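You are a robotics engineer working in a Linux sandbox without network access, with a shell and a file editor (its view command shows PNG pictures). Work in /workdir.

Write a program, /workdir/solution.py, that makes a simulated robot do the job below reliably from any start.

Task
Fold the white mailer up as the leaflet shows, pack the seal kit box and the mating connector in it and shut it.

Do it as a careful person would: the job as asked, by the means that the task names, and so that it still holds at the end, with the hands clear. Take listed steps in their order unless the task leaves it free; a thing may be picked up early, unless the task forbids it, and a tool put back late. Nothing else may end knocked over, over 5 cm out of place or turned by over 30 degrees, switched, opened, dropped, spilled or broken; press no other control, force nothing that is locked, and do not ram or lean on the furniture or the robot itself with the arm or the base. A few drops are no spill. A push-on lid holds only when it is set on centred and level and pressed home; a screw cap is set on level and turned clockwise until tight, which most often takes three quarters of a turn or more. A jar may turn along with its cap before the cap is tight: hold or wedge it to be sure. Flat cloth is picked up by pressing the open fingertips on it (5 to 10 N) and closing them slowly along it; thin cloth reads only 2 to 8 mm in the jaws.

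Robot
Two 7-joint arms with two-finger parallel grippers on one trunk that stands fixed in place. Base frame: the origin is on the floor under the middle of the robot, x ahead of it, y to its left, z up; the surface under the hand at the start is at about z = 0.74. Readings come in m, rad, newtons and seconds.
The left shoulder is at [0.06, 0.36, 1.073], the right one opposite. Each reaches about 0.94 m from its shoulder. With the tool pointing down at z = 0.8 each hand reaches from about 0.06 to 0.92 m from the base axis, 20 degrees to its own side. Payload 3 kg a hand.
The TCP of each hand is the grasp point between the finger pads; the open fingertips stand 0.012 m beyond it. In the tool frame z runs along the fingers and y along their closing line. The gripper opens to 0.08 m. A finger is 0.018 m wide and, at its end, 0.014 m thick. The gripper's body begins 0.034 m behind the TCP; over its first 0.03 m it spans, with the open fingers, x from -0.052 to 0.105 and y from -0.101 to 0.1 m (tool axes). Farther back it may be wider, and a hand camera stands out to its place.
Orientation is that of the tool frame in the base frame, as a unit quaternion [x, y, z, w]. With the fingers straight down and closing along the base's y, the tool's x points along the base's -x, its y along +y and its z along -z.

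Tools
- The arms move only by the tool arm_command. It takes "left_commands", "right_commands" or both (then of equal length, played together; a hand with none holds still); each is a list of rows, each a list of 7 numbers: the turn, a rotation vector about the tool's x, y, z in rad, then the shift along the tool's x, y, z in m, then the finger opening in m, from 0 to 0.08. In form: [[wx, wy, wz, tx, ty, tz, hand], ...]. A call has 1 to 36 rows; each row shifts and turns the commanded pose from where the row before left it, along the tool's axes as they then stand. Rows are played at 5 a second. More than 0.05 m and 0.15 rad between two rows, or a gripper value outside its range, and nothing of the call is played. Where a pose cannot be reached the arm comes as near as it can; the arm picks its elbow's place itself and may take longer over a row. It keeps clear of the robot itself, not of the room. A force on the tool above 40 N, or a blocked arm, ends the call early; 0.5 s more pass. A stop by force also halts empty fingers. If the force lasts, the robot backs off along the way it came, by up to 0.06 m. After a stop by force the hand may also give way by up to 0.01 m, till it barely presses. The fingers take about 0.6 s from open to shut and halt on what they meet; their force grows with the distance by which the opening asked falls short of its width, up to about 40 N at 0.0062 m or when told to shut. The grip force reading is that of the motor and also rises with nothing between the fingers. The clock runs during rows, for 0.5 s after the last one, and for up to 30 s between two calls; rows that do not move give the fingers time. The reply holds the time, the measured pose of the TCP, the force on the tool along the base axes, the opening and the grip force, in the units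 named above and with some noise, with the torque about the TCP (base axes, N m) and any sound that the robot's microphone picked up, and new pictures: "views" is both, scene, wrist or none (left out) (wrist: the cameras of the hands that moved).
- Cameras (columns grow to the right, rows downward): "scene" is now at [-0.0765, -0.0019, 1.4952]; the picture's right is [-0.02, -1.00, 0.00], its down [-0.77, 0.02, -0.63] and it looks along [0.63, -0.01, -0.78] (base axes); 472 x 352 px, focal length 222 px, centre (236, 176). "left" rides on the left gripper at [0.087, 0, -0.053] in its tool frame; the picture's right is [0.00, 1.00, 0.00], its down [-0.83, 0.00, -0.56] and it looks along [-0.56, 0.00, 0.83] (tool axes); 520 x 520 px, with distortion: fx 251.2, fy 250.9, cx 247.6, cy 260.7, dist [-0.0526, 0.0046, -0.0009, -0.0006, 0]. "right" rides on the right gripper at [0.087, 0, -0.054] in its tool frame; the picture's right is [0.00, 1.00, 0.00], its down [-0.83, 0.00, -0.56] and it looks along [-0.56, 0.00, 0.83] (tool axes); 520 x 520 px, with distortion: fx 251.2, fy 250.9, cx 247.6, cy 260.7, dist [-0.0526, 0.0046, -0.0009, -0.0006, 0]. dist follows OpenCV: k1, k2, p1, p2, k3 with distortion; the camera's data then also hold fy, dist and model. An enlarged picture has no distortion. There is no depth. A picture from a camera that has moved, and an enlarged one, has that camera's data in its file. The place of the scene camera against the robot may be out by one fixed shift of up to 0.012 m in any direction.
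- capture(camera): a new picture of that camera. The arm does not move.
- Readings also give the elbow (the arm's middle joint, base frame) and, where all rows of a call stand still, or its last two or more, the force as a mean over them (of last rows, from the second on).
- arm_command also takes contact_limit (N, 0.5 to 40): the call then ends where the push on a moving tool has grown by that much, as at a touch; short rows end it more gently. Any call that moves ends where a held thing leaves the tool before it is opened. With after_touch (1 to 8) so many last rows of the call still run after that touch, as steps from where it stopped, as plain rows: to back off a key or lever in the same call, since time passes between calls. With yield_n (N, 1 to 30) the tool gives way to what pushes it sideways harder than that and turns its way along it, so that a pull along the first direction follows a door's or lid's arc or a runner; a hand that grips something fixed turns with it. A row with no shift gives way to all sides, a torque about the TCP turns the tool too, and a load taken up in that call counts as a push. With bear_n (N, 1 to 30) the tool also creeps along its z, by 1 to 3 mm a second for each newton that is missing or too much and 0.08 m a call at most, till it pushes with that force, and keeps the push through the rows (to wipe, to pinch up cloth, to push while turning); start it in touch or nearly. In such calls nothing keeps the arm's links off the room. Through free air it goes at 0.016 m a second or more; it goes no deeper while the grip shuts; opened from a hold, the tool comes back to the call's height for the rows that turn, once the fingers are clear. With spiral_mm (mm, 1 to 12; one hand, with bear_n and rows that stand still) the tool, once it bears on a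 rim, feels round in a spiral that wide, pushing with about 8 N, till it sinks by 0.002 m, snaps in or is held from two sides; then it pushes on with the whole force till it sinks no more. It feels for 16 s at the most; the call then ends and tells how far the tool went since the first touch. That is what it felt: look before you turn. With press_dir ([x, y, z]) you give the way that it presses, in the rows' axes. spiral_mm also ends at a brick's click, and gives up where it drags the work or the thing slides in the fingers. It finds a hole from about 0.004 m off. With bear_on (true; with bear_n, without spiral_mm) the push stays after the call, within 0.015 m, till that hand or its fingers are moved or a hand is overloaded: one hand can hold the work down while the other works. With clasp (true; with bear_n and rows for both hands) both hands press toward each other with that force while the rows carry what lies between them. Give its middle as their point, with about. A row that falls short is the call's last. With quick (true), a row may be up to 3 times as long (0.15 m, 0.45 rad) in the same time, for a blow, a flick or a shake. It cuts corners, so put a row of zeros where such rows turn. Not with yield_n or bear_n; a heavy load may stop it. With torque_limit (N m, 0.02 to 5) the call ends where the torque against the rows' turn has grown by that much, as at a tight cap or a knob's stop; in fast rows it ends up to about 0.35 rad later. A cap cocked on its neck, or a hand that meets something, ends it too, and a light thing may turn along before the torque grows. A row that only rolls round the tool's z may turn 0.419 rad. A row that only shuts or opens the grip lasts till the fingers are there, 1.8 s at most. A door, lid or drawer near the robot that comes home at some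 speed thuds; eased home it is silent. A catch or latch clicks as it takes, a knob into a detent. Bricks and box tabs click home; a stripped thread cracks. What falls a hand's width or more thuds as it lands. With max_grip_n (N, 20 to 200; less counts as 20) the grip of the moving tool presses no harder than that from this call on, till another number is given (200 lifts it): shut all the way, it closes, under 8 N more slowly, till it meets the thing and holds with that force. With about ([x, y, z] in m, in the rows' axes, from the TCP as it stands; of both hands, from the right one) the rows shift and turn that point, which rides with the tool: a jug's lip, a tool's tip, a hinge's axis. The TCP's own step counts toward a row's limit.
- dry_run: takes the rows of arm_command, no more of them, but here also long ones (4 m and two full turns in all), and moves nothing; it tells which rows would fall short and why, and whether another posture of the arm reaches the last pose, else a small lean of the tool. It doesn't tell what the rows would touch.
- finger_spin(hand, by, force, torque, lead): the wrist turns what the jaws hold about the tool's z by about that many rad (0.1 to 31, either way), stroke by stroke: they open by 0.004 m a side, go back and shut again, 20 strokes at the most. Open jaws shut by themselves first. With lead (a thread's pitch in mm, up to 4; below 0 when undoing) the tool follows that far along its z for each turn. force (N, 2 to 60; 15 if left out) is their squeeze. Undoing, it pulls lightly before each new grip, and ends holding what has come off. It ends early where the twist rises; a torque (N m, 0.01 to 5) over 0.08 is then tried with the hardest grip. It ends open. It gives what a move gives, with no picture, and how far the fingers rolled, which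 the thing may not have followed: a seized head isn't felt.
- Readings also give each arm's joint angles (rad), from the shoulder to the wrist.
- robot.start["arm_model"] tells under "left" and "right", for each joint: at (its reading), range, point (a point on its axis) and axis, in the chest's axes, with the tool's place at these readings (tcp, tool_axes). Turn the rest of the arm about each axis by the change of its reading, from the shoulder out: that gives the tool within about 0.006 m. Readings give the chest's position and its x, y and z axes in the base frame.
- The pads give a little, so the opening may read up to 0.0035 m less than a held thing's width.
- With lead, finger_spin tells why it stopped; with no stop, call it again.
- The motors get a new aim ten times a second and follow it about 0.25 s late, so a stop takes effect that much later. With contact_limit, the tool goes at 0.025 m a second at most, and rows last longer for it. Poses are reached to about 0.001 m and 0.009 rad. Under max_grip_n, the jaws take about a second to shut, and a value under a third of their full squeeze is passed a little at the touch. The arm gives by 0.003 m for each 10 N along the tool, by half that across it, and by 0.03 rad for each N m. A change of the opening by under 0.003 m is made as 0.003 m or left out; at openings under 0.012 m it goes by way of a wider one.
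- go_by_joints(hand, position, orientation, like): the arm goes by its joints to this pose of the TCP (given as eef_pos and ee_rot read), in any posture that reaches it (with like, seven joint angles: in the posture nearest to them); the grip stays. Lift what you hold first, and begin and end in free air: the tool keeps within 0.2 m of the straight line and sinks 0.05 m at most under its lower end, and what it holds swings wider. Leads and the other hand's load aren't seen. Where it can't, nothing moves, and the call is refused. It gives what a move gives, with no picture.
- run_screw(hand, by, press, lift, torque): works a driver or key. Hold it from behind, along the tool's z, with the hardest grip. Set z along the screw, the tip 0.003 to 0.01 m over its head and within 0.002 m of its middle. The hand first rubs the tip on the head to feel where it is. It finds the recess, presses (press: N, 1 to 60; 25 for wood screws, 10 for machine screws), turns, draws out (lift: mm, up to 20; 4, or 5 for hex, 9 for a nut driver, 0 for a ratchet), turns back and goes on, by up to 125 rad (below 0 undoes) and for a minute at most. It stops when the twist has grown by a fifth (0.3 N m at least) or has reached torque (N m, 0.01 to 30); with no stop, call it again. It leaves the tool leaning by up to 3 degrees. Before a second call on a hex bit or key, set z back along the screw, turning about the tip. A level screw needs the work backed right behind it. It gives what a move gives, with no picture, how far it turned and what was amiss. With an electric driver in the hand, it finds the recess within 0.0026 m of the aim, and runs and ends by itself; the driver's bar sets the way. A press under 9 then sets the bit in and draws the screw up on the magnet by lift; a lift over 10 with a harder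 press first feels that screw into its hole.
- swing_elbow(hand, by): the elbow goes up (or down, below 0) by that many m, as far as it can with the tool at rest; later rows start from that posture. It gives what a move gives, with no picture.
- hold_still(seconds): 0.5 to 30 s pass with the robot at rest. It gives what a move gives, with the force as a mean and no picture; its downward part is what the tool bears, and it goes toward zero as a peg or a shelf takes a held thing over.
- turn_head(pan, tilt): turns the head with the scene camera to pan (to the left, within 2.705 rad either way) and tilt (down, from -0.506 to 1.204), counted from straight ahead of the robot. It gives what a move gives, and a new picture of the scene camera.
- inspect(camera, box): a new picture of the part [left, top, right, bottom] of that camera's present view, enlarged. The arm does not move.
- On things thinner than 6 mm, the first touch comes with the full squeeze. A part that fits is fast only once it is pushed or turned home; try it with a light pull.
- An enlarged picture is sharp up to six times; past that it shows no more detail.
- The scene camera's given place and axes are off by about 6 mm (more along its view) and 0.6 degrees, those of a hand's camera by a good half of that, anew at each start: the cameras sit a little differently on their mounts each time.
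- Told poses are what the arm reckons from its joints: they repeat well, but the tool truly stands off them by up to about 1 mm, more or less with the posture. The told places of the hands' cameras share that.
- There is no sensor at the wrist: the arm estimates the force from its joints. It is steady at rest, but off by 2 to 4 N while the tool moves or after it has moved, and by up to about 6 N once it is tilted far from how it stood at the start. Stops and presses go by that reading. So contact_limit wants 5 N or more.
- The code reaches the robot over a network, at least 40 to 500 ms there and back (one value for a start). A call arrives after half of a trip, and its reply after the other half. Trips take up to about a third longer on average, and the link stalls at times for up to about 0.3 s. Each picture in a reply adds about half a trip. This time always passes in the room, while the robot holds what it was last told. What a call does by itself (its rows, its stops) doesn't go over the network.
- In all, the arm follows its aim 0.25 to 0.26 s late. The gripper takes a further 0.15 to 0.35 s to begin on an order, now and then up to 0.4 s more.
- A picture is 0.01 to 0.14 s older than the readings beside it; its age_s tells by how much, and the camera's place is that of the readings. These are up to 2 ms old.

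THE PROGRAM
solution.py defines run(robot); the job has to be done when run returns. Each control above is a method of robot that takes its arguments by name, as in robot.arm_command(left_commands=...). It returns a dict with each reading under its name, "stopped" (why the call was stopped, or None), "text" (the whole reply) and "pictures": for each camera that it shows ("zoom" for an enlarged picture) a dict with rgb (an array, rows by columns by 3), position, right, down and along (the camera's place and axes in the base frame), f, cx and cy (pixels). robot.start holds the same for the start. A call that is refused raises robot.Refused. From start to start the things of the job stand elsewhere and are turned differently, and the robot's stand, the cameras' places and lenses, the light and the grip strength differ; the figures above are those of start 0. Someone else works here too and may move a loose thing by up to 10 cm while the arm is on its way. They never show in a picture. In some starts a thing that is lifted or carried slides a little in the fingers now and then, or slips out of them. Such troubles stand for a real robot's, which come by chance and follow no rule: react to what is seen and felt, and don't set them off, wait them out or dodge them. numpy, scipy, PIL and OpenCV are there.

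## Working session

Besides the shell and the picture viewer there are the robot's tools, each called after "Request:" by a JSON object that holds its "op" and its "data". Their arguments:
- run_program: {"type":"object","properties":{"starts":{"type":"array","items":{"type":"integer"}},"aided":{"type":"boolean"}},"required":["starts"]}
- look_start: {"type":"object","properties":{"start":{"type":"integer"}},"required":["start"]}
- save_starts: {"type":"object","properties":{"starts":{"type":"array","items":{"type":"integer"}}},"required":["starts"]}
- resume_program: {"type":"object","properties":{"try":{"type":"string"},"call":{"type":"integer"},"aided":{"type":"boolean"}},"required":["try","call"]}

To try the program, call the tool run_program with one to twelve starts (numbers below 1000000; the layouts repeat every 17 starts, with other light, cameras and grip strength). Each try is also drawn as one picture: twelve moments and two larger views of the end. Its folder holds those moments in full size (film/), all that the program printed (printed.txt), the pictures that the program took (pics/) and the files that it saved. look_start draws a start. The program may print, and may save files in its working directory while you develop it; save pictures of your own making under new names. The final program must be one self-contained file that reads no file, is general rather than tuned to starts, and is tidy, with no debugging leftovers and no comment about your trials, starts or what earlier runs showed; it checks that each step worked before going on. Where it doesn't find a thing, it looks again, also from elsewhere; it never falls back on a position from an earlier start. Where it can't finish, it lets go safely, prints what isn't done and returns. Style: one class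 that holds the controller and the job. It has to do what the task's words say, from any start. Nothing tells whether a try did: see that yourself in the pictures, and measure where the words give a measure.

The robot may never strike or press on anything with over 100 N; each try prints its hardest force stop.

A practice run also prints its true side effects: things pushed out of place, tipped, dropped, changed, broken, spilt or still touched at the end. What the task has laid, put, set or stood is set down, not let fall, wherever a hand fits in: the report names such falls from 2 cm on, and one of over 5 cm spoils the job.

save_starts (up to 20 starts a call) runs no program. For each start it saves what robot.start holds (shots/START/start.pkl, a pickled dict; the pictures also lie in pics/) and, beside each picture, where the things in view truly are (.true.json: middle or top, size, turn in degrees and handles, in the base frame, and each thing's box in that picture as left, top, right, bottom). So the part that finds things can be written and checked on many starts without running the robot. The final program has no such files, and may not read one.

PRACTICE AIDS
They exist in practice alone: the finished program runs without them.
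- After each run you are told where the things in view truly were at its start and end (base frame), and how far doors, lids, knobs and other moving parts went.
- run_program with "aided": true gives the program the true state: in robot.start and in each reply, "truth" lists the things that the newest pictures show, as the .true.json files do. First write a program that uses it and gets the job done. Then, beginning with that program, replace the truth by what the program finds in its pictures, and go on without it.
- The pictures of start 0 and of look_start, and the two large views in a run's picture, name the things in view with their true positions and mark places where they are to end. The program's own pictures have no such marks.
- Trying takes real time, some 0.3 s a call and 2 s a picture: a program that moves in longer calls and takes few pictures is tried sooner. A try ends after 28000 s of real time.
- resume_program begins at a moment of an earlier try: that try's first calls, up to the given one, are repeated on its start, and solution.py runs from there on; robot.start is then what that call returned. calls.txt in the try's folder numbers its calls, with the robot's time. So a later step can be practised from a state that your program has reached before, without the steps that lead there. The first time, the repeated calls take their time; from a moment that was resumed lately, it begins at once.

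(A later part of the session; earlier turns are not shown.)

```bash
cd /workdir && cat src/d_job.py
```

```text
    # ------------------------------------------------------------------ getting ready

    def rest(self, *hands):
        """Take hands out to the side, where they hide nothing, and give the arms their usual posture."""
        poses = {hand: place(tool(180, 30, 90 * SIDE[hand]), (480, 330 * SIDE[hand], TABLE + 200)) for hand in hands}
        self.move({hand: [pose] for hand, pose in poses.items()}, 200, frame=WORLD, may_stop=True)
        for hand, pose in poses.items():
            usual = REST_JOINTS * np.resize((SIDE[hand], 1), 7)
            if np.abs(self.state[hand + '_joint angles'] - usual).max() > 0.45:
                self.state = self.robot.go_by_joints(hand=hand, position=(pose[:3, 3] / 1000).tolist(), like=usual.tolist(),
                                                     orientation=Rotation.from_matrix(pose[:3, :3]).as_quat().tolist())
                self.aim[hand], self.roll[hand] = pose, 180

    def survey(self):
        """Find the blank and the free part of the table, and calibrate all cameras on the blank's outline."""
        self.rest(*SIDE)
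        for pan in (0, 0.35, -0.35):
            self.state = self.robot.turn_head(pan=pan, tilt=0.9)
            self.box = shift(550, 0, TABLE)
            self.search(self.capture('scene'), 340, 12, range(0, 360, 5))
            self.refine([self.scene], reaches=(3, 2))
            if self.agreement(self.scene, self.box, {}).mean() > 0.7:
                break
        else:
            raise RuntimeError('the flat mailer is not found')
        for _ in range(3):
            self.look()
            views = [self.close_up()]
            x, y, _ = np.minimum(apply(self.box, MIDDLE) * (1, 0.6, 0), (600, 200, 0))
            for camera, ahead, aside in ((60, 20, 160), (180, -60, 135)):
                views += self.hand_views({hand: place(tool(camera * side), (x + ahead, y + aside * side, TABLE + 250))
                                          for hand, side in SIDE.items()})
            self.rest(*SIDE)
            self.refine(views, cameras=list(self.mount), reaches=(20, 10, 5, 3, 2))
            if all(self.agreement(view, self.box, {}).mean() > 0.8 for view in views):
                self.measure_table(self.capture('scene'))
                return
            self.mount = {camera: np.eye(4) for camera in self.mount}
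        raise RuntimeError('the cameras do not agree on where the mailer is')

    def station(self, yaw, x, behind, y=0):
        """The mailer's frame at this yaw, near x, well on the table and with that much room behind its origin."""
        frame = rigid(turn('z', yaw), (min(max(x, self.edge + 95), self.far - behind), y, TABLE))
        return frame if self.holder == 'left' else frame @ MIRROR

    def clear_space(self):
        """Set aside items that lie where the blank or the hands will sweep."""
        middle = apply(self.box, MIDDLE)[1]
        for name, item in ITEMS.items():
            hand, side = item['hand'], SIDE[item['hand']]
            clear = max(middle * side + 255, 340) + item['size'][0] / 2
            for _ in range(5):
                found = self.find(name)
                if found[0][1] * side > clear:
                    break
                spot = place(tool(180), (max(500, self.edge + 100), (clear + 40) * side, TABLE + item['grip'] + 0.5))
                if self.pick(name, *found):
                    self.put(hand, [shift(0, 0, 25) @ spot], spot, WORLD)
                self.rest(hand)
            else:
                raise RuntimeError(f'the {name} could not be set aside')

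    def lay_out(self):
        """Drag the flat blank with both hands until its lid points to one side."""
        self.look()
        self.set_holder('left' if abs(yaw_of(self.box)) > 90 else 'right')
        side = SIDE[self.holder]
        goal = self.station(90 + 90 * side, 470, 255, 80 * side)
        for _ in range(10):
            here = apply(self.box, MIDDLE)
            slide, angle = apply(goal, MIDDLE) - here, wrap(yaw_of(goal) - yaw_of(self.box))
            if abs(angle) < 5 and abs(slide[0]) < 12 and abs(slide[1]) < 25:
                return
            angle = np.clip(1.1 * angle, -70, 70) if here[0] < self.far - 240 else 0

            def press(hand, part, height):
                azimuth = 90 * SIDE[hand] + angle * (part - 0.5)
                point = here + 1.1 * part * slide + (105 * cos(azimuth), 105 * sin(azimuth), height)
                return place(tool(90 * SIDE[hand], 16, 90 * SIDE[hand]), point, NEAR)

            self.move({hand: [(press(hand, 0, 60), 0), press(hand, 0, 8)] for hand in SIDE}, 200, frame=WORLD, may_stop=True)
            self.move({hand: [press(hand, 0, -0.5), None] + [press(hand, part, -0.5) for part in np.linspace(0, 1, 7)[1:]]
                       for hand in SIDE}, 20, frame=WORLD, may_stop=True)
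            self.lift(*SIDE)
            self.rest(*SIDE)
            self.box = shift(*slide) @ about('z', angle / 1.1, here) @ self.box
            self.look()
        raise RuntimeError('the blank could not be turned into place')

    def lift(self, *hands, by=50):
        self.move({hand: [shift(0, 0, by) @ self.aim[hand]] for hand in hands}, frame=WORLD, may_stop=True)

    def carry(self, held, goal):
        """Slide the mailer to the frame `goal` with the holder, which grips it at the pose `held`."""
        start, angle = self.box, wrap(yaw_of(goal) - yaw_of(self.box))
        frames = [rigid(turn('z', angle * part) @ start[:3, :3], start[:3, 3] + (goal - start)[:3, 3] * part) for part in np.linspace(0, 1, 7)]
        self.move({self.holder: [self.world(held, frame) for frame in frames[1:]]}, 80, 30, frame=WORLD)
        self.box = goal

    # ------------------------------------------------------------------ front and back wall

    def fold_front_wall(self):
        """Tip the base up by its edge, grip the front wall, crease it, and turn the mailer's lid away from the robot."""
        lifter, presser = self.holder, self.folder

        def press(height, y=108):
            return place(tool(-90, 47, 90), (-30, y, height), EDGE)

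        def hook(angle, radius, lean):
            return place(tool(0, lean, -90), (-30, 54 - radius * cos(angle), 0.5 + radius * sin(angle)), (0, 40, 12))

        def grip(base, wall):
            return about('x', -base, (0, 54, 1.5)) @ about('x', -wall, (0, -54, 1.5)) @ place(tool(0, 90, -90), (-30, -105, 1.5))

        def upright(wall):
            return shift(0, 0, 1) @ grip(0, wall)

        self.move({lifter: [(shift(0, 0, 60) @ hook(0, 182, 3), 80)], presser: [(press(60), 80)]}, 200)
        self.move({lifter: [shift(0, 0, 8) @ hook(0, 180, 3)], presser: [press(8)]})
        self.move({lifter: [hook(0, 180, 3), None, hook(0, 168, 3), None], presser: [press(-2.5)]}, 22)
        up = [hook(angle, 168 - angle / 15, 3 - angle / 2) for angle in range(3, 37, 3)]
        down = [hook(angle, radius, 3 - angle / 2) for angle, radius in ((30, 167), (24, 168), (18, 170), (14, 174), (12, 186))]
        self.move({lifter: up + down + [hook(4.5, 186, 44), hook(4.2, 160, 44)]}, 50, 35)
        self.move({lifter: [hook(10, 157, 48), hook(19, 153, 54)]}, 40, 35)
        self.box = self.box @ shift(0, 4, 0)
        self.move({lifter: [grip(32, 4), 0, None, None, None]}, 30, 35)
        self.check_grip(lifter, 3, 'the front wall')
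        self.move({presser: [press(15), press(200, 260)]}, 150)
        self.rest(presser)
        self.move({lifter: [grip(24, 20), grip(12, 40), upright(58)] + [upright(angle) for angle in range(71, 132, 10)]}, 60, 35)
        self.wait(25)
        self.move({lifter: [upright(angle) for angle in range(120, 79, -10)]}, 60, 35)
        self.carry(upright(80), self.station(-90, 450, 300, 20 * SIDE[lifter]))
        self.move({lifter: [40, None, None, shift(0, -10, 70) @ upright(80)]})
        self.rest(lifter)
        self.folds.update(front=77, tip=9)
        self.look('tip', 'front')

    def check_grip(self, hand, width, what):
        if abs(self.opening(hand) - width) > max(1.5, width / 4):
            raise RuntimeError(f'{what} is not in the grip')

    def fold_back_wall(self):
        """Hold a side panel down and push the lid, and the back wall with it, up and far over."""
        def press(height, x=-174):
            return place(tool(180, 24, 180), (x, 0, height), NEAR)

        def push(angle, x=None):
            depth, lean = np.interp(angle, (8, 30), (60, 36)), np.interp(angle, (8, 30, 90, 140), (44, 65, 65, 50))
            below = np.interp(angle, (0, 45, 90, 140), (15, 16, 10.5, 10))
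            return place(tool(-90, lean, 0), apply(about('x', angle, (0, 54, 1.5)), (x or depth, 246, 1.5 - below)), (0, -40, 12))

        self.move({self.holder: [(press(90), 80), press(20)], self.folder: [(shift(0, 0, 100) @ push(8, 100), 80)]}, 160)
        self.move({self.holder: [press(-3), None]}, 25)
        self.move({self.folder: [push(7.5, 100), push(7.5)] + [push(angle) for angle in (15, 30, 45, 60, *range(70, 131, 10))]}, 80, 35)
        self.move({self.folder: [push(angle) for angle in (135, 140, 146)]}, 30)
        self.wait(30)
        self.move({self.folder: [push(angle) for angle in np.linspace(145, 70, 8)]}, 80, 35)
        self.move({self.folder: [push(70, 160)], self.holder: [press(100, -190)]})
        self.rest(*SIDE)
        self.folds.update(back=80, tip=0)
        self.look('front', 'back', 'lid')

    # ------------------------------------------------------------------ ears and side walls

    @staticmethod
    def front_grip(wall=88):
        return about('x', -wall, (0, -54, 1.5)) @ place(turn('z', -25) @ tool(180, 90, -90), (-55, -102, 1.5))

    def take_front_wall(self):
        grip = self.front_grip(self.folds['front'])
        self.move({self.holder: [(shift(-90, 0, 100) @ grip, 45), shift(0, 0, 60) @ grip]}, 200)
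        self.move({self.holder: [grip, 0, None, None, None, self.front_grip(), None]}, 60)
        self.check_grip(self.holder, 3, 'the front wall')
        self.folds['front'] = 88

    def leave_front_wall(self):
        grip = self.front_grip()
        self.move({self.holder: [36, None, None, grip @ shift(0, 0, -40), shift(-130, -40, 110) @ grip]}, 120)
        self.rest(self.holder)

    @staticmethod
    def touch(R, panel, point):
        """Pose with orientation R whose shut fingertips touch the outside of a panel at one of its points."""
        outside = -panel[:3, 2]
        return place(R, apply(panel, (*point, 0)) - outside * (SHUT_TIPS @ R.T @ outside).min())

    def fold_ears(self):
        """Crease the two ears on the folder's side so far in that they stay upright over the base's edge."""
        hand, wall = self.folder, self.folds['back']

        def push(R, end, wall, angle, height):
            return self.touch(R, about('x', end * wall, (0, end * 54, 1.5)) @ about('y', -angle, (85, 0, 1.5)), (125, end * (54 + height)))

        def behind(angle):
            azimuth = np.interp(angle, (0, 45), (15, 0))
            return push(tool(azimuth + 180, np.interp(angle, (45, 90), (62, 50)), azimuth), 1, max(wall, 87), angle, 36)

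        def back(angle):
            return push(tool(-90, 25, -70), 1, wall - 8 * (wall < 84), angle, 24)

        def front(angle):
            return push(tool(-90, 20, 0), -1, 87, angle, 30)

        start = shift(0, 16, 0) @ behind(0)
        self.move({hand: [(shift(60, 0, 70) @ start, 0), shift(30, 0, 10) @ start, start]}, 150)
        self.move({hand: [behind(angle) for angle in (0, 15, 30, 45, 60, 75, 90, 98, 103)]}, 50, 35)
        self.move({hand: [behind(90), behind(70), behind(50), shift(50, 0, 20) @ behind(50), shift(70, -15, 50) @ back(52),
                          shift(24, 0, 12) @ back(52), back(52)]}, 80)
        self.move({hand: [back(angle) for angle in np.linspace(60, 150, 9)]}, 50)
        self.wait(15)
        self.move({hand: [back(angle) for angle in (135, 115, 95, 75)]
                   + [shift(10, -10, 70) @ back(75), shift(0, -12, 70) @ front(0), shift(0, -12, 0) @ front(0)]}, 80)
        self.move({hand: [front(angle) for angle in np.linspace(0, 152, 14)]}, 50)
        self.wait(15)
        self.move({hand: [front(angle) for angle in (135, 115, 95, 75)] + [shift(40, 0, 70) @ front(75)]}, 80)
        self.folds.update({'front ear+': 88, 'back ear+': 88})

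    def straighten_back_wall(self):
        """Push the lid forward by its wing, since the back wall sags while its ear is creased."""
        def push(*point):
            return place(tool(180, 62, 0), point)

        self.move({self.folder: [push(175, 40, 150), push(175, 125, 125), push(116, 125, 120)]}, 120)
        self.move({self.folder: [push(116, 58, 125), None, push(116, 100, 122), push(175, 100, 122)]}, 40)

    def fold_side_wall(self):
        """Raise the outer wall, roll the inner wall over the ears and seat its tabs."""
        hand = self.folder

        def push(outer, over=0, gap=0, lean=45, radius=112, roll=90):
            panel = about('y', -outer, (88.2, 0, 1.5)) @ about('y', -over, (155, 0, 1.5))
            corner = (9 * (roll < 90), (gap / 2 + 14.3) * (roll > 0), 12)
            return place(tool(180 + roll, lean, 0), apply(panel, (88.2 + radius, -8, 0)), corner), gap

        def straddle(inner, outer):
            (dx, dz), (x, z) = np.subtract(inner, outer), np.add(inner, outer) / 2
            return place(tool(-90, np.degrees(np.arctan2(dz, -dx)), 0), (x, -8, z)), float(np.hypot(dx, dz))

        under = push(8, lean=47, radius=120, roll=0)[0]
        tipped = about('y', -5, (-100, 0, 0)) @ self.front_grip()
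        self.move({self.holder: [tipped], hand: [(shift(35, 0, 60) @ under, 0), shift(35, 0, 5) @ under]}, 120)
        self.move({hand: [shift(25, 0, 0) @ under, under]}, 40)
        self.move({self.holder: [self.front_grip()], hand: [push(20, radius=116, roll=0)]}, 40)
        self.move({hand: [push(30, roll=0), push(40, roll=0), push(50, roll=30), push(60, roll=60), push(72), push(82), push(90), push(90, 10)]}, 60, 35)
        self.move({hand: [push(90, 25, 20, 40), push(90, 40, 40, 35), push(90, 55, 56, 30)]}, 40, 35)
        self.clicks = 0
        roll = (((45, 82), (93, 54)), ((42, 68), (90.5, 40)), ((43, 50), (90.2, 32)), ((51.5, 34), (90, 29)), ((63, 30), (90, 30)))
        self.move({hand: [straddle(*fingers) for fingers in roll]}, 30, 35, may_stop=True)
        for _ in range(20):
            if self.opening(hand) > 11.5:
                self.move({hand: [straddle((63, 30), (90, 30)), straddle((72, 32), (90, 32)), straddle((80, 34), (90, 34)), 0, None, None, None]},
                          15, may_stop=True)
            for gap in (11, 0, 11):
                self.move({hand: [gap] + [None] * 6}, may_stop=True, bear_n=22)
            if self.clicks >= 2:
                break
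            for gap in (36, 0):
                self.move({hand: [gap] + [None] * 5}, may_stop=True, bear_n=22)
        self.move({hand: [30, None, None, None]}, may_stop=True)
        self.move({hand: [shift(0, 0, 70) @ self.local(self.aim[hand]), shift(150, -20, 110) @ self.local(self.aim[hand])]})
        self.rest(hand)
        if self.clicks < 2:
            raise RuntimeError('the tabs of a side wall did not click home')
        self.folds.update({name + '+': 90 for name in ('front ear', 'back ear', 'outer', 'top', 'inner')}, front=89.5, back=89)

    def fold_sides(self):
        for hand in SIDE:
            self.set_holder(hand)
            self.take_front_wall()
            self.carry(self.front_grip(), self.station(-90, 520, 205, 20))
            self.fold_ears()
            if hand == 'left':
                self.straighten_back_wall()
            self.move({self.folder: [place(tool(180, 50, 0), (260, 20, 130))]}, 150)
            self.look('back', 'front ear+', 'back ear+')
            self.fold_side_wall()
            self.leave_front_wall()
            self.look('lid')

    # ------------------------------------------------------------------ packing

    def pick(self, name, middle, azimuth, off_centre=0):
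        """Grip an item across its width and lift it. Returns whether it is in the hand."""
        item = ITEMS[name]
        hand, width = item['hand'], item['size'][1]
        usual = 180 - 30 * SIDE[hand]

        def grip(height):
            return place(tool(usual + wrap(2 * (azimuth - usual)) / 2), middle + (0, 0, height), (-off_centre, 0, 12))

        self.move({hand: [(grip(200), min(80, width + 36))]}, 200, frame=WORLD, may_stop=True)
        for _ in range(4):
            hover, found = grip(85), None
            for view in self.hand_views({hand: hover}):
                found = self.spot(view, name)
            if not found:
                return False
            middle, azimuth = found
            if np.abs(grip(85) - hover)[:3, 3].max() < 12 and (grip(85)[:3, 0] @ hover[:3, 0]) > 0.95:
                break
        else:
            return False
        self.move({hand: [grip(32)]}, frame=WORLD, may_stop=True)
        stop = self.move({hand: [grip(item['grip'])]}, 25, frame=WORLD, may_stop=True, contact_limit=12)
        stop = stop or self.move({hand: [0] + [None] * 6}, may_stop=True, max_grip_n=20)
        if not stop and abs(self.opening(hand) - width) < 5:
            stop = self.move({hand: [grip(item['grip'] + 25)]}, 50, frame=WORLD, may_stop=True)
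            if not stop and abs(self.opening(hand) - width) < 5:
                return True
        self.move({hand: [min(80, width + 36), None, None, None, grip(120)]}, frame=WORLD, may_stop=True, max_grip_n=200)
        return False

    def put(self, hand, path, spot, frame):
        """Carry the held item along a path, lower it to a spot and let go; if it is lost on the way, only withdraw."""
        width = self.opening(hand)
        if not self.move({hand: path}, 100, 30, frame=frame, may_stop=True):
            self.move({hand: [spot]}, 25, frame=frame, may_stop=True, contact_limit=8)
        self.move({hand: [width + 8, None, None, None]}, may_stop=True, max_grip_n=200)
        self.lift(hand, by=95)

    def pack(self, name):
        item = ITEMS[name]
        hand, side = item['hand'], SIDE[item['hand']]
        self.set_holder('left')

        def over(x, y, z):
            return place(tool(-90), (x, y, z))

        for _ in range(5):
            if self.pick(name, *self.find(name), off_centre=9 * (name == 'seal kit box')):
                self.move({hand: [over(-290 * side, -25, 35)]}, 100, 30, may_stop=True)
                self.look()
                x = item['slot']
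                self.put(hand, [over(-200 * side, -25, 45), over(-150 * side, -25, 90), over(x, -25, 90), over(x, -4, 80), over(x, -4, 32)],
                         over(x, -4, 22.5), None)
                found = self.spot(self.capture(hand), name, 3)
                self.move({hand: [shift(-120 * side, -25, 30) @ self.local(self.aim[hand])]}, 150)
                self.rest(hand)
                if found and (np.abs(apply(np.linalg.inv(self.box), found[0])[:2]) < (79, 52)).all():
                    return
            self.rest(hand)
        raise RuntimeError(f'the {name} could not be packed')

    # ------------------------------------------------------------------ the lid

    def fold_tuck(self):
        """Draw the flap forward and down until it rests some way short of square, so that it will press on the front wall."""
        way = ((88, 214, 0), (60, 213, 0), (27, 210, 0), (15, 202, 30), (8, 192, 50), (2, 178, 62), (-3, 163, 66), (2, 148, 62))
        path = [(place(tool(0, 28, 0), (25, y + gap / 2, z), NEAR), gap) for y, z, gap in way]
        first, middle = path[0][0], path[4][0]
        self.move({self.folder: [(shift(60, 0, 60) @ first, 0), shift(0, 0, 30) @ first, first]}, 150)
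        self.move({self.folder: path[1:]}, 40)
        self.wait(15)
        self.move({self.folder: path[-2:3:-1] + [shift(0, 0, 35) @ middle, shift(110, 0, 35) @ middle]}, 60)
        self.folds['tuck'] = 68

    def fold_wing(self):
        """Crease the wing on the folder's side so far in that it stays a little past square."""
        def push(angle):
            lid = np.interp(angle, (0, 15, 60, 110, 165), (0, 8, 5, -2, -7))
            wing = about('x', 88.5, (0, 54, 1.5)) @ about('x', lid, (0, 119, 1.5)) @ about('y', -angle, (77, 0, 1.5))
            azimuth = np.interp(angle, (0, 60, 165), (12, 0, -31))
            return self.touch(tool(azimuth + 180, 78, azimuth), wing, (120, 177))

        start = shift(0, 16, 0) @ push(0)
        self.move({self.folder: [(shift(70, 0, 30) @ start, 0), shift(35, 0, 0) @ start, start]}, 150)
        self.move({self.folder: [push(angle) for angle in (*range(0, 151, 15), 163)]}, 50, 35)
        self.wait(20)
        self.move({self.folder: [push(angle) for angle in (150, 130, 110, 90, 75)] + [shift(60, 0, 10) @ push(75)]}, 70, 35)
        self.rest(self.folder)
        self.folds['wing+'] = 98

    def fold_flaps(self):
        """Fold the tuck flap and both wings, and turn the mailer so that its front faces the left hand."""
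        self.set_holder('right')
        self.look()
        self.take_front_wall()
        self.fold_tuck()
        self.fold_wing()
        self.leave_front_wall()
        self.look('lid', 'tuck', 'wing+')
        self.set_holder('left')
        grip = place(tool(-90, 12, -90), (-85, -33, 48))
        way = [shift(-50, -20, 110) @ grip, shift(-22, -2, 25) @ grip, shift(-22, 0, 0) @ grip]
        self.move({self.holder: [(way[0], 80)]}, 200)
        self.move({self.holder: way[1:] + [grip, 0, None, None, None, None]}, 60)
        self.check_grip(self.holder, 9.5, 'the side wall')
        self.fold_wing()
        self.carry(grip, self.station(-175, 510, 150))
        self.move({self.holder: [80, None, None, None, None] + way[::-1]}, 80)
        self.rest(self.holder)
        self.look('lid', 'tuck', 'wing+', 'wing-')

    def shut(self):
        """One hand lowers the lid by its flap and bends the flap in behind the front wall; the other backs the box and presses the lid home."""
        pusher, presser = self.holder, self.folder

        def press(lid, deeper=0):
            heel, slope = np.array((0, 54.7, 55)), 89 - lid
            above = (heel[1] - 53) * sin(slope) + (heel[2] - 66.5) * cos(slope) - 1.5 + deeper
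            return place(tool(0, slope + np.degrees(np.arcsin(-above / 80)), 90), heel, (0, -40, 12))

        def push(lid, tuck, radius=40):
            flap = about('x', 90.5, (0, 54, 1.5)) @ about('x', lid, (0, 119, 1.5)) @ about('x', tuck, (0, 223.7, 1.5))
            return place(tool(90, np.clip(lid + tuck - 75, 40, 84), -90), apply(flap, (0, 223.7 + radius, 0)), EDGE)

        start = push(0, 68)
        self.move({pusher: [(shift(0, -130, 50) @ start, 40), shift(0, -60, 50) @ start, shift(0, 0, 15) @ start],
                   presser: [(shift(0, 130, 80) @ press(26), 80)]}, 150)
        self.move({pusher: [push(*stage) for stage in ((0, 68), (1, 88), (8, 88), (18, 84), (29, 80))]}, 25)
        self.folds.update(lid=25, tuck=90)
        self.look('lid')
        self.move({presser: [shift(0, 50, 10) @ press(26), press(26)]}, 60)
        stages = ((34, 84, 40), (40, 93, 41), (45, 103, 42), (49, 111, 43), (53, 116, 44), (57, 115, 44), (61, 112, 42), (65, 108, 36))
        self.move({pusher: [push(*stage) for stage in stages], presser: [press(stage[0]) for stage in stages]}, 20, 20)
        self.move({pusher: [shift(0, -25, 2) @ push(*stages[-1]), shift(0, -80, 60) @ push(*stages[-1])]}, 80)
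        self.move({presser: [press(70), press(76), press(82), press(89), press(89, 3), press(89, 6)]}, 30, 15, may_stop=True)
        self.wait(20)
        self.move({presser: [shift(0, *away) @ press(89) for away in ((2, 0), (6, 60), (120, 100))]}, 40)
        self.rest(*SIDE)
        self.wait(5)
        self.folds.update(lid=90, tuck=89)
        self.look('lid')
        if self.folds['lid'] < 85:
            raise RuntimeError('the lid does not stay shut')

    # ------------------------------------------------------------------ the job

    def work(self):
        self.survey()
        self.clear_space()
        self.lay_out()
        self.fold_front_wall()
        self.fold_back_wall()
        self.fold_sides()
        for name in ITEMS:
            self.pack(name)
        self.fold_flaps()
        self.shut()
```

```bash
cd /workdir && cat src/y_dev.py src/z_go.py b.sh last.sh; cat dry.py; cat off.py
```

```text
import pickle, sys
np.set_printoptions(precision=1, suppress=True, linewidth=200)
NAMES = {'front wall': 'front', 'back wall': 'back', 'lid': 'lid', 'tuck flap': 'tuck', 'lid wing': 'wing', 'front ear': 'front ear', 'back ear': 'back ear',
         'outer wall': 'outer', 'wall top': 'top', 'inner wall': 'inner'}
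SHORT = {'tip': 'tip', 'front': 'fw', 'back': 'bw', 'lid': 'lid', 'tuck': 'tf', 'wing': 'w', 'front ear': 'fe', 'back ear': 'be', 'outer': 'o', 'top': 't', 'inner': 'i'}

class Spy:
    def __init__(self, robot):
        self.r, self.start, self.Refused, self.T, self.seen, self.n = robot, robot.start, robot.Refused, {}, [], 0
        self.note(robot.start)
    def note(self, r):
        ts = r.get('truth') or []
        self.seen = [t['name'].replace('white mailer ', '') for t in ts]
        self.T.update(zip(self.seen, ts))
        return r
    def __getattr__(self, name):
        def call(**k):
            self.n += 1
            return self.note(getattr(self.r, name)(**k))
        return call

class Dev(MailerJob):
    TRUE = True
    PIV = {'back wall': (0, 54), 'front wall': (0, -54), 'left outer wall': (-88.2, 0), 'right outer wall': (88.2, 0)}
    def __init__(self, robot):
        super().__init__(Spy(robot)); self.looks = 0
    def true_box(self):
        T = self.robot.T; m = T['white mailer']
        A, Q = [(0, 0)], [m['centre'][:2]]
        for k in self.robot.seen:
            if k in self.PIV: A.append(self.PIV[k]); Q.append(T[k]['pivot'][:2])
        A = np.array(A, float); Q = np.array(Q) * 1000; a = A - A.mean(0); q = Q - Q.mean(0)
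        th = np.degrees(np.arctan2((a[:, 0] * q[:, 1] - a[:, 1] * q[:, 0]).sum(), (a * q).sum())) if len(A) > 2 else m['yaw']
        R = turn('z', th)
        return rigid(R, [*(Q.mean(0) - R[:2, :2] @ A.mean(0)), TABLE]) @ (WORLD if self.holder == 'left' else MIRROR)
    def true_folds(self):
        out = {}
        for k in self.robot.seen:
            t = self.robot.T[k]
            if 'now' in t:
                w = k.split(' ', 1)
                out[NAMES[w[1]] + '-+'[w[0] != self.holder] if w[0] in SIDE else NAMES[k]] = t['now']
        m = self.robot.T.get('white mailer')
        if m and m['tilt'] and 0 < out.get('back', 0) < 25 and self.folds.get('tip'): out['tip'] = min(m['tilt'], out['back']); out['back'] -= out['tip']
        return out
    def brief(self, folds):
        keep = lambda k, v: abs(v) > 2.5 and not (87 < v < 92 and k[:-1] in ('front ear', 'back ear', 'outer', 'top', 'inner'))
        return ' '.join(f"{SHORT[k.rstrip('+-')]}{k[-1] if k[-1] in '+-' else ''}={v:.0f}" for k, v in sorted(folds.items()) if keep(k, v))
    def off(self):
        if 'white mailer' not in self.robot.seen: return ''
        D = np.linalg.inv(self.box) @ self.true_box(); m = self.robot.T['white mailer']
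        return f"off({D[0, 3]:.1f},{D[1, 3]:.1f},{yaw_of(D):.1f})" + (f" tilt={m['tilt']}" if m['tilt'] else '')
    def move(self, paths, *a, **k):
        f = sys._getframe(1); stop = 'raised'
        try:
            stop = super().move(paths, *a, **k)
            return stop
        finally:
            r = self.state
            known = ('time_s', 'left_', 'right_', 'chest', 'head', 'left joints', 'right joints', 'stops so far')
            extra = [l[:160] for l in r['text'].split('\n') if not l.startswith(known) or 'out of reach' in l]
            out = f"  #{self.robot.n} [{r['time_s']:.0f}] {f.f_code.co_name}:{f.f_lineno}"
            for h in paths:
                P = self.measured(h); M = self.box[:3, :3]
                out += f" {h[0]}: e={np.round(M.T @ (P[:3, 3] - self.aim[h][:3, 3])).astype(int)} F={np.round(M.T @ r[h + '_ft_force']).astype(int)} g={self.opening(h):.1f} z={apply(P, TIP)[2] - TABLE:.1f} q6={r[h + '_joint angles'][5]:.1f}"
            print(out, '|', self.brief(self.true_folds()), self.off(), *(['!!', *extra] if extra or stop else []))
    def rest(self, *hands):
        n = self.robot.n
        super().rest(*hands)
        if self.robot.n > n + 1: print('  rest: extra calls', self.robot.n - n - 1, [np.array(self.state[h + '_joint angles']) for h in hands])
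    def close_up(self, points=None):
        view = super().close_up(points)
        if points is None:
            self.looks += 1
            truth = (self.true_box(), self.true_folds()) if 'white mailer' in self.robot.seen else None
            keep = {k: v for k, v in view.items() if k != 'grey'}
            with open(f'look{self.looks:02d}.pkl', 'wb') as f:
                pickle.dump(dict(view=keep, box=self.box, folds=dict(self.folds), far=self.far, truth=truth, creases=getattr(self, 'asked', ()), by=getattr(self, 'by', '')), f)
        return view
    def look(self, *creases, **k):
        self.asked, self.by = creases, sys._getframe(1).f_code.co_name
        box, folds, moved = self.box, dict(self.folds), None
        try:
            moved = super().look(*creases, **k)
        except RuntimeError:
            print('  LOOK FAILED')
            if not self.TRUE: raise
        true = self.true_folds()
        print(f"#{self.robot.n} look{self.looks} {self.by} moved={moved and round(moved, 1)} at={self.box[:2, 3]} {yaw_of(self.box):.0f} {self.off()}",
              *[f"{c}={self.folds.get(c, 0):.0f}/{true.get(c, np.nan):.0f}" for c in creases], '|', self.brief(true))
        if self.TRUE and 'white mailer' in self.robot.seen:
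            if moved is None or np.linalg.norm((self.true_box() - self.box)[:3, 3]) > 3: self.box = self.true_box()
            self.folds = {**folds, **true}
        return moved or 0
    def measure_table(self, view):
        super().measure_table(view)
        print('table', round(self.edge), round(self.far), self.off(), {k: np.r_[np.degrees(Rotation.from_matrix(m[:3, :3]).as_rotvec()), m[:3, 3]] for k, m in self.mount.items()})
    def spot(self, view, name, height=0):
        r = super().spot(view, name, height); t = self.robot.T.get(name)
        print(f"#{self.robot.n} spot {name} {view['camera']}", r and r[0][:2], r and t and np.r_[r[0][:2] - 1000 * np.array(t['centre'][:2]), wrap(2 * (r[1] - t['yaw'] - 90 * (name[0] == 'm'))) / 2],
              t and (t['centre'][2], t['tilt'], apply(np.linalg.inv(self.box), 1000 * np.array(t['centre']))[:2]))
        return r

def run(robot):
    job = Dev(robot)
    try:
        steps(job)
        print('FINISHED')
    except (RuntimeError, robot.Refused) as e:
        print('TROUBLE', e, np.array(job.state['left_joint angles']), np.array(job.state['right_joint angles']))
    print(' ' * 2500)

def steps(j):
    j.work()
#!/bin/bash
cd /workdir && cat src/a_head.py src/b_ctl.py src/c_see.py src/d_job.py src/y_dev.py src/z_go.py > solution.py && python3 -m py_compile solution.py
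#!/bin/bash
# last.sh [cols size lines]: log of the newest run and a montage of its zoom pictures
d=$(ls -td runs/*/ | head -1); echo $d $(date +%T) calls: $(tail -1 $d/calls.txt | cut -c1-60)
grep -v '^\s*$' $d/printed.txt | sed -E "s/ [lr](be|fe|iw|ow|wt)=(8[789]|9[01])\.[0-9]//g" | cut -c1-330 | tail -${3:-70}
f=$(ls $d/pics/*zoom.png 2>/dev/null)
[ -n "$f" ] && python3 mont.py pics/a.png ${1:-3} ${2:-470} $f
"""Kinematic dry run with stubbed vision."""
import sys; sys.path.insert(0,'dev')
import model as M, pickle
exec(''.join(open(f'src/{n}.py').read() for n in ('a_head','b_ctl','c_see','d_job')))
np.set_printoptions(precision=1, suppress=True, linewidth=200)
class Fake:
    def __init__(s):
        s.start=dict(M.START); s.st=dict(s.start); s.log=[]; s.t=0; s.n=0
        s.P={h:rigid(Rotation.from_quat(s.st[h+'_ee_rot']).as_matrix(),1000*np.array(s.st[h+'_eef_pos'])) for h in SIDE}
        s.g={h:80 for h in SIDE}
    def arm_command(s,**k):
        f=sys._getframe(2); s.n+=1
        for i in range(len(k.get('left_commands') or k['right_commands'])):
            for h in SIDE:
                if h+'_commands' in k:
                    r=np.array(k[h+'_commands'][i]); assert np.linalg.norm(r[:3])<=.15 and np.linalg.norm(r[3:6])<=.05,(f.f_lineno,r); assert 0<=r[6]<=.08,r
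                    s.P[h]=s.P[h]@rigid(spin(np.degrees(r[:3])),1000*r[3:6]); s.g[h]=r[6]*1000
            s.t+=.2; s.log.append((f.f_code.co_name,f.f_lineno,dict(s.P),dict(s.g),[h for h in SIDE if h+'_commands' in k],s.job.box,dict(s.job.folds)))
        s.st=dict(s.st,text='click click' if 'bear_n' in k else '',stopped=None)
        for h in SIDE:
            s.st[h+'_eef_pos']=s.P[h][:3,3]/1000; s.st[h+'_ee_rot']=Rotation.from_matrix(s.P[h][:3,:3]).as_quat(); s.st[h+'_opening']=max(s.g[h],s.width)/1000
            s.st[h+'_joint angles']=REST_JOINTS*np.resize((SIDE[h],1),7)
        return s.st
    def hold_still(s,seconds): s.t+=seconds; return s.st
class Dry(MailerJob):
    def look(s,*c,**k): return 0
    def check_grip(s,*a): pass
    def capture(s,c): return None
    def find(s,name): s.robot.width=ITEMS[name]['size'][1]; return s.where[name]
    def spot(s,v,name,h=0): s.robot.width=ITEMS[name]['size'][1]; return (s.box[:3,3],0) if h else s.where[name]
def dry(edge,far,x,y,yaw):
    r=Fake(); j=r.job=Dry(r); r.width=0; j.edge,j.far=edge,far; j.box=rigid(turn('z',yaw),(x,y,TABLE))
    j.where={'seal kit box':(np.array((edge+150,380,TABLE)),0),'mating connector':(np.array((edge+150,-360,TABLE)),0)}
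    j.rest(*SIDE); j.lay_out(); j.fold_front_wall(); j.fold_back_wall(); j.fold_sides()
    for n in ITEMS: j.pack(n)
    r.width=0; j.fold_flaps(); j.shut()
    return r
if __name__=='__main__':
  for case in ((230,700,390,-50,-113),(480,970,650,-100,45)):
    r=dry(*case); print(case,'time',round(r.t),'calls',r.n)
    S={}; q={h:REST_JOINTS*np.resize((SIDE[h],1),7) for h in SIDE}
    for i,(fn,ln,P,g,hands,box,folds) in enumerate(r.log):
        if i%2: continue
        d=S.setdefault(fn,dict(low=0,leaf=1e9,hh=1e9,ik=0,q6=9,q4=0))
        pts={h:M.hand_points(P[h],g[h]) for h in SIDE}
        for h in hands:
            p=pts[h]; low=p[p[:,2]<TABLE+28]
            if len(low): d['low']=max(d['low'],np.abs(low[:,1]).max())
            u=p[p[:,2]<TABLE+275]
            if len(u): d['leaf']=min(d['leaf'],(case[1]+(u[:,2]-TABLE)*.3-u[:,0]).min())
            if fn=='rest': q[h]=REST_JOINTS*np.resize((SIDE[h],1),7); continue
            q[h],e,_=M.ik(h,P[h],q[h]); d['ik']=max(d['ik'],e); d['q6']=min(d['q6'],q[h][5]); d['q4']=max(d['q4'],q[h][3])
        n,lo,hi=M.boxes(g['left']); d['hh']=min(d['hh'],M.sdist(apply(np.linalg.inv(P['left']),pts['right']),lo,hi).min())
    for k,d in S.items(): print(f'  {k:22s}',{a:round(float(b),2 if a in('ik','q6','q4') else 0) for a,b in d.items()})
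"""Offline helpers for the perception."""
import pickle, json, glob, time, sys
exec(open('/workdir/src/a_head.py').read() + open('/workdir/src/b_ctl.py').read() + open('/workdir/src/c_see.py').read())
np.set_printoptions(precision=1, suppress=True, linewidth=200)
class R: pass
def job(start):
    r = R(); r.start = start; return MailerJob(r)
def draw(j, view, scale=2):
    im = cv2.resize(view['rgb'][:, :, ::-1], None, fx=scale, fy=scale, interpolation=cv2.INTER_CUBIC)
    im[cv2.resize(view['hidden'], None, fx=scale, fy=scale) > 0, 0] //= 2
    _, _, px, n = j.outline(view, j.box, j.folds)
    if len(px):
        o, c, free = j.steps(view, px, n, 3)
        for p, oo, cc, f in zip(px, o, c, free):
            cv2.circle(im, np.int32((p * scale - .5) * 4).tolist(), 5, (255, 0, 0) if not f else (0, 255, 0) if abs(oo) < 1.2 and cc > .1 else (0, 0, 255), -1, cv2.LINE_AA, 2)
    return im
def sheet(ims, cols, path='/workdir/pics/b.png'):
    h, w = max(i.shape[0] for i in ims), max(i.shape[1] for i in ims)
    ims = [np.pad(i, ((0, h - i.shape[0]), (0, w - i.shape[1]), (0, 0))) for i in ims]; ims += [ims[0] * 0] * (-len(ims) % cols)
    cv2.imwrite(path, np.vstack([np.hstack(ims[i:i + cols]) for i in range(0, len(ims), cols)]))
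```

```bash
cd /workdir && grep -n "def front_wall" -A60 dev/steps.py | cut -c1-220 | head -120; grep -v '^\s*$' runs/025_start12/printed.txt | cut -c1-260 | head -30
```

```text
41:    def front_wall(self):
42-        A, B = self.first, self.second
43-        x = -30
44-        hold = tool(-90, 47, 90)
45-        def lifter(angle, radius, lean):
46-            return place(tool(0, lean, -90), (x, 54 - radius * cos(angle), 0.5 + radius * sin(angle)), PAD)
47-        self.move({A: [(shift(0, 0, 60) @ lifter(0, 182, 3), 80)], B: [(place(hold, (x, 108, 60), EDGE), 80)]}, 200, 40)
48-        self.move({A: [shift(0, 0, 8) @ lifter(0, 180, 3)], B: [place(hold, (x, 108, 8), EDGE)]})
49-        self.move({A: [lifter(0, 180, 3), None], B: [place(hold, (x, 108, -2.5), EDGE), None]}, 25, tag='hold')
50-        self.move({A: [lifter(0, 168, 3), None]}, 20, tag='engage')
51-        self.move({A: [lifter(a, 168 - a / 15, 3 - a / 2) for a in range(3, 37, 3)]}, 50, tag='lift')
52-        self.move({A: [lifter(a, r, 3 - a / 2) for a, r in ((30, 167), (24, 168), (18, 170), (14, 174), (12, 186))]}, 50, tag='ease')
53-        self.move({A: [lifter(4.5, 186, 44), lifter(4.2, 160, 44)]}, 50, tag='under')
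54-        self.move({A: [lifter(a, r, lean) for a, r, lean in ((10, 157, 48), (19, 153, 54))]}, 40, tag='raise')
55-        self.box = self.box @ shift(0, 4, 0)
56-        def grip(base, wall, lift=0):
57-            return shift(0, 0, lift) @ about('x', -base, (0, 54, 1.5)) @ about('x', -wall, (0, -54, 1.5)) @ place(tool(0, 90, -90), (x, -54 - 51, 1.5))
58-        self.move({A: [grip(32, 4), 0, None, None, None]}, 30, tag='grip')
59-        self.move({B: [place(hold, (x, 108, 15), EDGE), place(hold, (x, 260, 200), EDGE)]}, 150)
60-        self.move({A: [grip(24, 20), grip(12, 40), grip(0, 58, 1)] + [grip(0, a, 1) for a in range(70, 131, 10)]}, 60, tag='over')
61-        for a in (133, 136):
62-            self.move({A: [grip(0, a, 1), None]}, 20, 10, tag='over')
63-        self.wait(30)
64-        self.move({A: [grip(0, a, 1) for a in range(130, 79, -10)]}, 60, tag='back')
65-        return grip(0, 80, 1)
66-
67-    def carry(self, hand, held, goal):
68-        """Slide the mailer to the frame `goal` with the hand that grips it at `held`."""
69-        start, angle = self.box, wrap(yaw_of(goal) - yaw_of(self.box))
70-        path = []
71-        for t in np.linspace(0, 1, 7)[1:]:
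72-            frame = rigid(turn('z', angle * t) @ start[:3, :3], start[:3, 3] + (goal[:3, 3] - start[:3, 3]) * t)
73-            path.append(self.world(held, frame))
74-        self.move({hand: path}, 80, 30, frame=WORLD, tag='carry')
75-        self.box = frame
76-
77-    def back_wall(self):
78-        A, B = self.first, self.second
79-        hold = tool(180, 24, 180)
80-        def pusher(angle, x=None):
81-            s = 192
82-            depth, lean = np.interp(angle, (8, 30), (60, 36)), np.interp(angle, (8, 30, 90, 140), (44, 65, 65, 50))
83-            clear = np.interp(angle, (0, 45, 90, 140), (15, 16, 10.5, 10))
84-            return place(tool(-90, lean, 0), (x or depth, 54 + s * cos(angle) + clear * sin(angle), 1.5 + s * sin(angle) - clear * cos(angle)), (0, -40, 12))
85-        self.move({A: [(place(hold, (-174, 0, 90), NEAR), 80)], B: [(shift(0, 0, 100) @ pusher(8, 100), 80)]}, 200, 40)
86-        self.move({A: [place(hold, (-174, 0, 20), NEAR)]})
87-        self.move({A: [place(hold, (-174, 0, -3), NEAR), None]}, 25, tag='hold')
88-        self.move({B: [pusher(7.5, 100), pusher(7.5)]}, 80, tag='under')
89-        for first, last in ((15, 60), (70, 100), (110, 130), (135, 140), (143, 146)):
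90-            self.move({B: [pusher(a) for a in np.linspace(first, last, 4)], A: [None]}, 80, tag='push %d' % last)
91-        self.peek((0, 0, 60), 70); self.joints()
92-        self.wait(30)
93-        self.move({B: [pusher(a) for a in np.linspace(145, 70, 8)]}, 80, tag='back')
94-        self.move({B: [pusher(70, 160)], A: [place(hold, (-190, 0, 100), NEAR)]}, tag='free')
95-        self.peek((0, 0, 80), 70)
96-
97-    def wall_grip(self, wall=88, x=-55, tilt=25, depth=48):
98-        return about('x', -wall, (0, -54, 1.5)) @ place(turn('z', -tilt) @ tool(180, 90, -90), (x, -54 - depth, 1.5))
99-
100-    def take_front_wall(self, hand, wall=79):
101-        self.move({hand: [(shift(0, 0, 60) @ self.wall_grip(wall), 45)]}, 200, 40)
[24] hold l: e=[0.2 0.  0.9] F=[-1  0  2] g=79.8 r: e=[-1.3 -0.   5.3] F=[ 0 -2 15] g=79.8 |  off(0,0,0)
[26] engage l: e=[-0.5 -2.4  0.3] F=[-3 -8  3] g=80.0 |  off(-0,2,0)
[29] lift l: e=[-0.4 -3.1  1.4] F=[-3 -7  4] g=80.0 | bw=30.5 fw=9.7 lid=0.4 off(0,12,-0) z=28 tilt=31
[31] ease l: e=[-0.2  0.9  0.3] F=[0 1 2] g=79.8 | bw=6.9 fw=0.8 lid=0.4 off(-0,5,-0) z=6 tilt=7
[34] under l: e=[0.3 0.9 0.3] F=[-1 -1  1] g=79.8 | bw=6.9 fw=0.8 lid=0.4 off(-0,5,-0) z=6 tilt=7
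[36] raise l: e=[0.3 0.3 0.5] F=[ 0  2 -1] g=79.9 | bw=19.3 fw=1.9 lid=0.4 off(-0,8,-0) z=18 tilt=20
[39] grip l: e=[0.  0.4 0.6] F=[-2  0 -1] g=2.5 | bw=31.2 fw=4.8 lid=0.5 off(0,8,-0) z=28 tilt=32
[47] over l: e=[0.  0.6 0.4] F=[0 1 6] g=2.6 | bw=10.4 fw=128.9 tf=0.6 off(-1,1,0)
[48] over l: e=[0.3 0.4 0.1] F=[-2  1  6] g=2.5 | bw=10.4 fw=132.3 tf=0.6 off(-0,0,0)
[50] over l: e=[0.  0.4 0.7] F=[1 0 6] g=2.5 | bw=2.2 fw=135.0 lfe=-0.5 rfe=-0.5 off(-1,0,-0)
[83] back l: e=[ 0.2 -0.2  0.7] F=[0 2 3] g=2.5 | bw=5.8 fw=80.0 lfe=-1.2 low=0.4 rfe=-1.2 tf=0.6 off(0,-0,-0)
[88] carry l: e=[ 0.5 -0.4  0.4] F=[-2  2  4] g=2.5 | bw=5.8 fw=79.4 lfe=-1.2 low=0.4 rfe=-1.2 off(22,57,87)
[90] free l: e=[-0.2 -0.2  0.5] F=[3 0 0] g=39.5 | bw=6.0 fw=79.4 lfe=-1.2 rfe=-1.2 off(-1,1,-0) z=6 tilt=6
    peek bw=6.0 fw=79.4 lfe=-1.2 rfe=-1.2 off(-1,1,-0) z=6 tilt=6
[101] hold l: e=[0.3 0.1 6. ] F=[-1 -1 20] g=79.3 | bw=6.1 fw=79.4 lfe=-1.2 lid=-0.5 tf=0.6 off(0,-0,-0)
[104] under r: e=[1.2 0.4 0.3] F=[0 0 0] g=80.0 | bw=7.2 fw=79.4 lfe=-1.2 lid=-0.5 tf=0.6 off(0,0,0)
    peek bw=7.5 fw=79.4 lfe=-1.2 lid=-0.5 tf=0.6 off(0,0,0)
[107] push 60 r: e=[ 0.4 -0.5 -0.2] F=[-2  1  0] g=79.8 l: e=[0.4 0.2 6. ] F=[-1  0 20] g=79.3 | bw=8.1 fw=79.4 lbe=1.1 lfe=-1.2 lwt=1.5 lid=-1.8 tf=0.6 off(0,-1,-0)
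[110] push 100 r: e=[0.7 0.5 0.3] F=[-1  2  0] g=79.8 l: e=[0.4 0.2 6. ] F=[ 0  1 19] g=79.3 | bw=11.5 fw=79.4 lbe=1.1 lfe=-1.2 lwt=1.5 lid=-1.8 rfe=-1.1 off(0,-0,-0)
[113] push 130 r: e=[ 0.3 -0.5  0.5] F=[-1  2 -1] g=79.8 l: e=[0.4 0.2 6. ] F=[ 0  0 19] g=79.3 | bw=11.5 fw=79.4 lbe=1.1 lfe=-1.2 lwt=1.5 lid=-1.8 rfe=-1.1 off(0,-0,-0)
[115] push 140 r: e=[ 0.4 -0.6  0.9] F=[-1  2  0] g=79.8 l: e=[0.4 0.2 6. ] F=[ 0  0 19] g=79.3 | bw=11.5 fw=79.4 lbe=1.1 lfe=-1.2 lwt=1.5 lid=-1.8 rfe=-1.1 off(0,-0,-0)
[116] push 146 r: e=[ 0.8 -1.1  0.9] F=[-2  1 -1] g=79.8 l: e=[0.4 0.2 6. ] F=[ 0  0 19] g=79.3 | bw=11.5 fw=79.4 lbe=1.1 lfe=-1.2 lwt=1.5 lid=-1.8 rfe=-1.1 off(0,-0,-0)
[118] push 152 r: e=[ 0.8 -1.   0.6] F=[-1  0 -2] g=79.8 l: e=[0.5 0.2 6. ] F=[ 0  0 19] g=79.3 | bw=11.5 fw=79.4 lbe=1.1 lfe=-1.2 lwt=1.5 lid=-1.8 rfe=-1.1 off(0,-0,-0)
    peek bw=11.5 fw=79.4 lbe=1.1 lfe=-1.2 lwt=1.5 lid=-1.8 rfe=-1.1 off(0,-0,-0)
    q [-0.88  0.91  0.9   2.51 -1.45  0.33 -0.31] [ 0.44  0.02  0.44  2.68  1.94  0.49 -0.95]
[154] back r: e=[ 0.8 -1.   0.2] F=[-2 -1 -1] g=79.8 | bw=11.5 fw=79.3 lbe=1.1 lfe=-1.2 lwt=1.5 lid=-1.8 tf=0.6 off(1,-1,-0)
[156] free r: e=[ 0.3 -0.2  0.8] F=[-2  0  0] g=79.8 l: e=[-0.2  0.3  0.4] F=[1 0 0] g=79.4 | bw=12.1 fw=79.3 lbe=1.1 lfe=-1.2 lwt=1.3 off(-0,1,-0) z=10 tilt=11
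    peek bw=12.1 fw=79.3 lbe=1.1 lfe=-1.2 lwt=1.3 off(-0,1,-0) z=10 tilt=11
```

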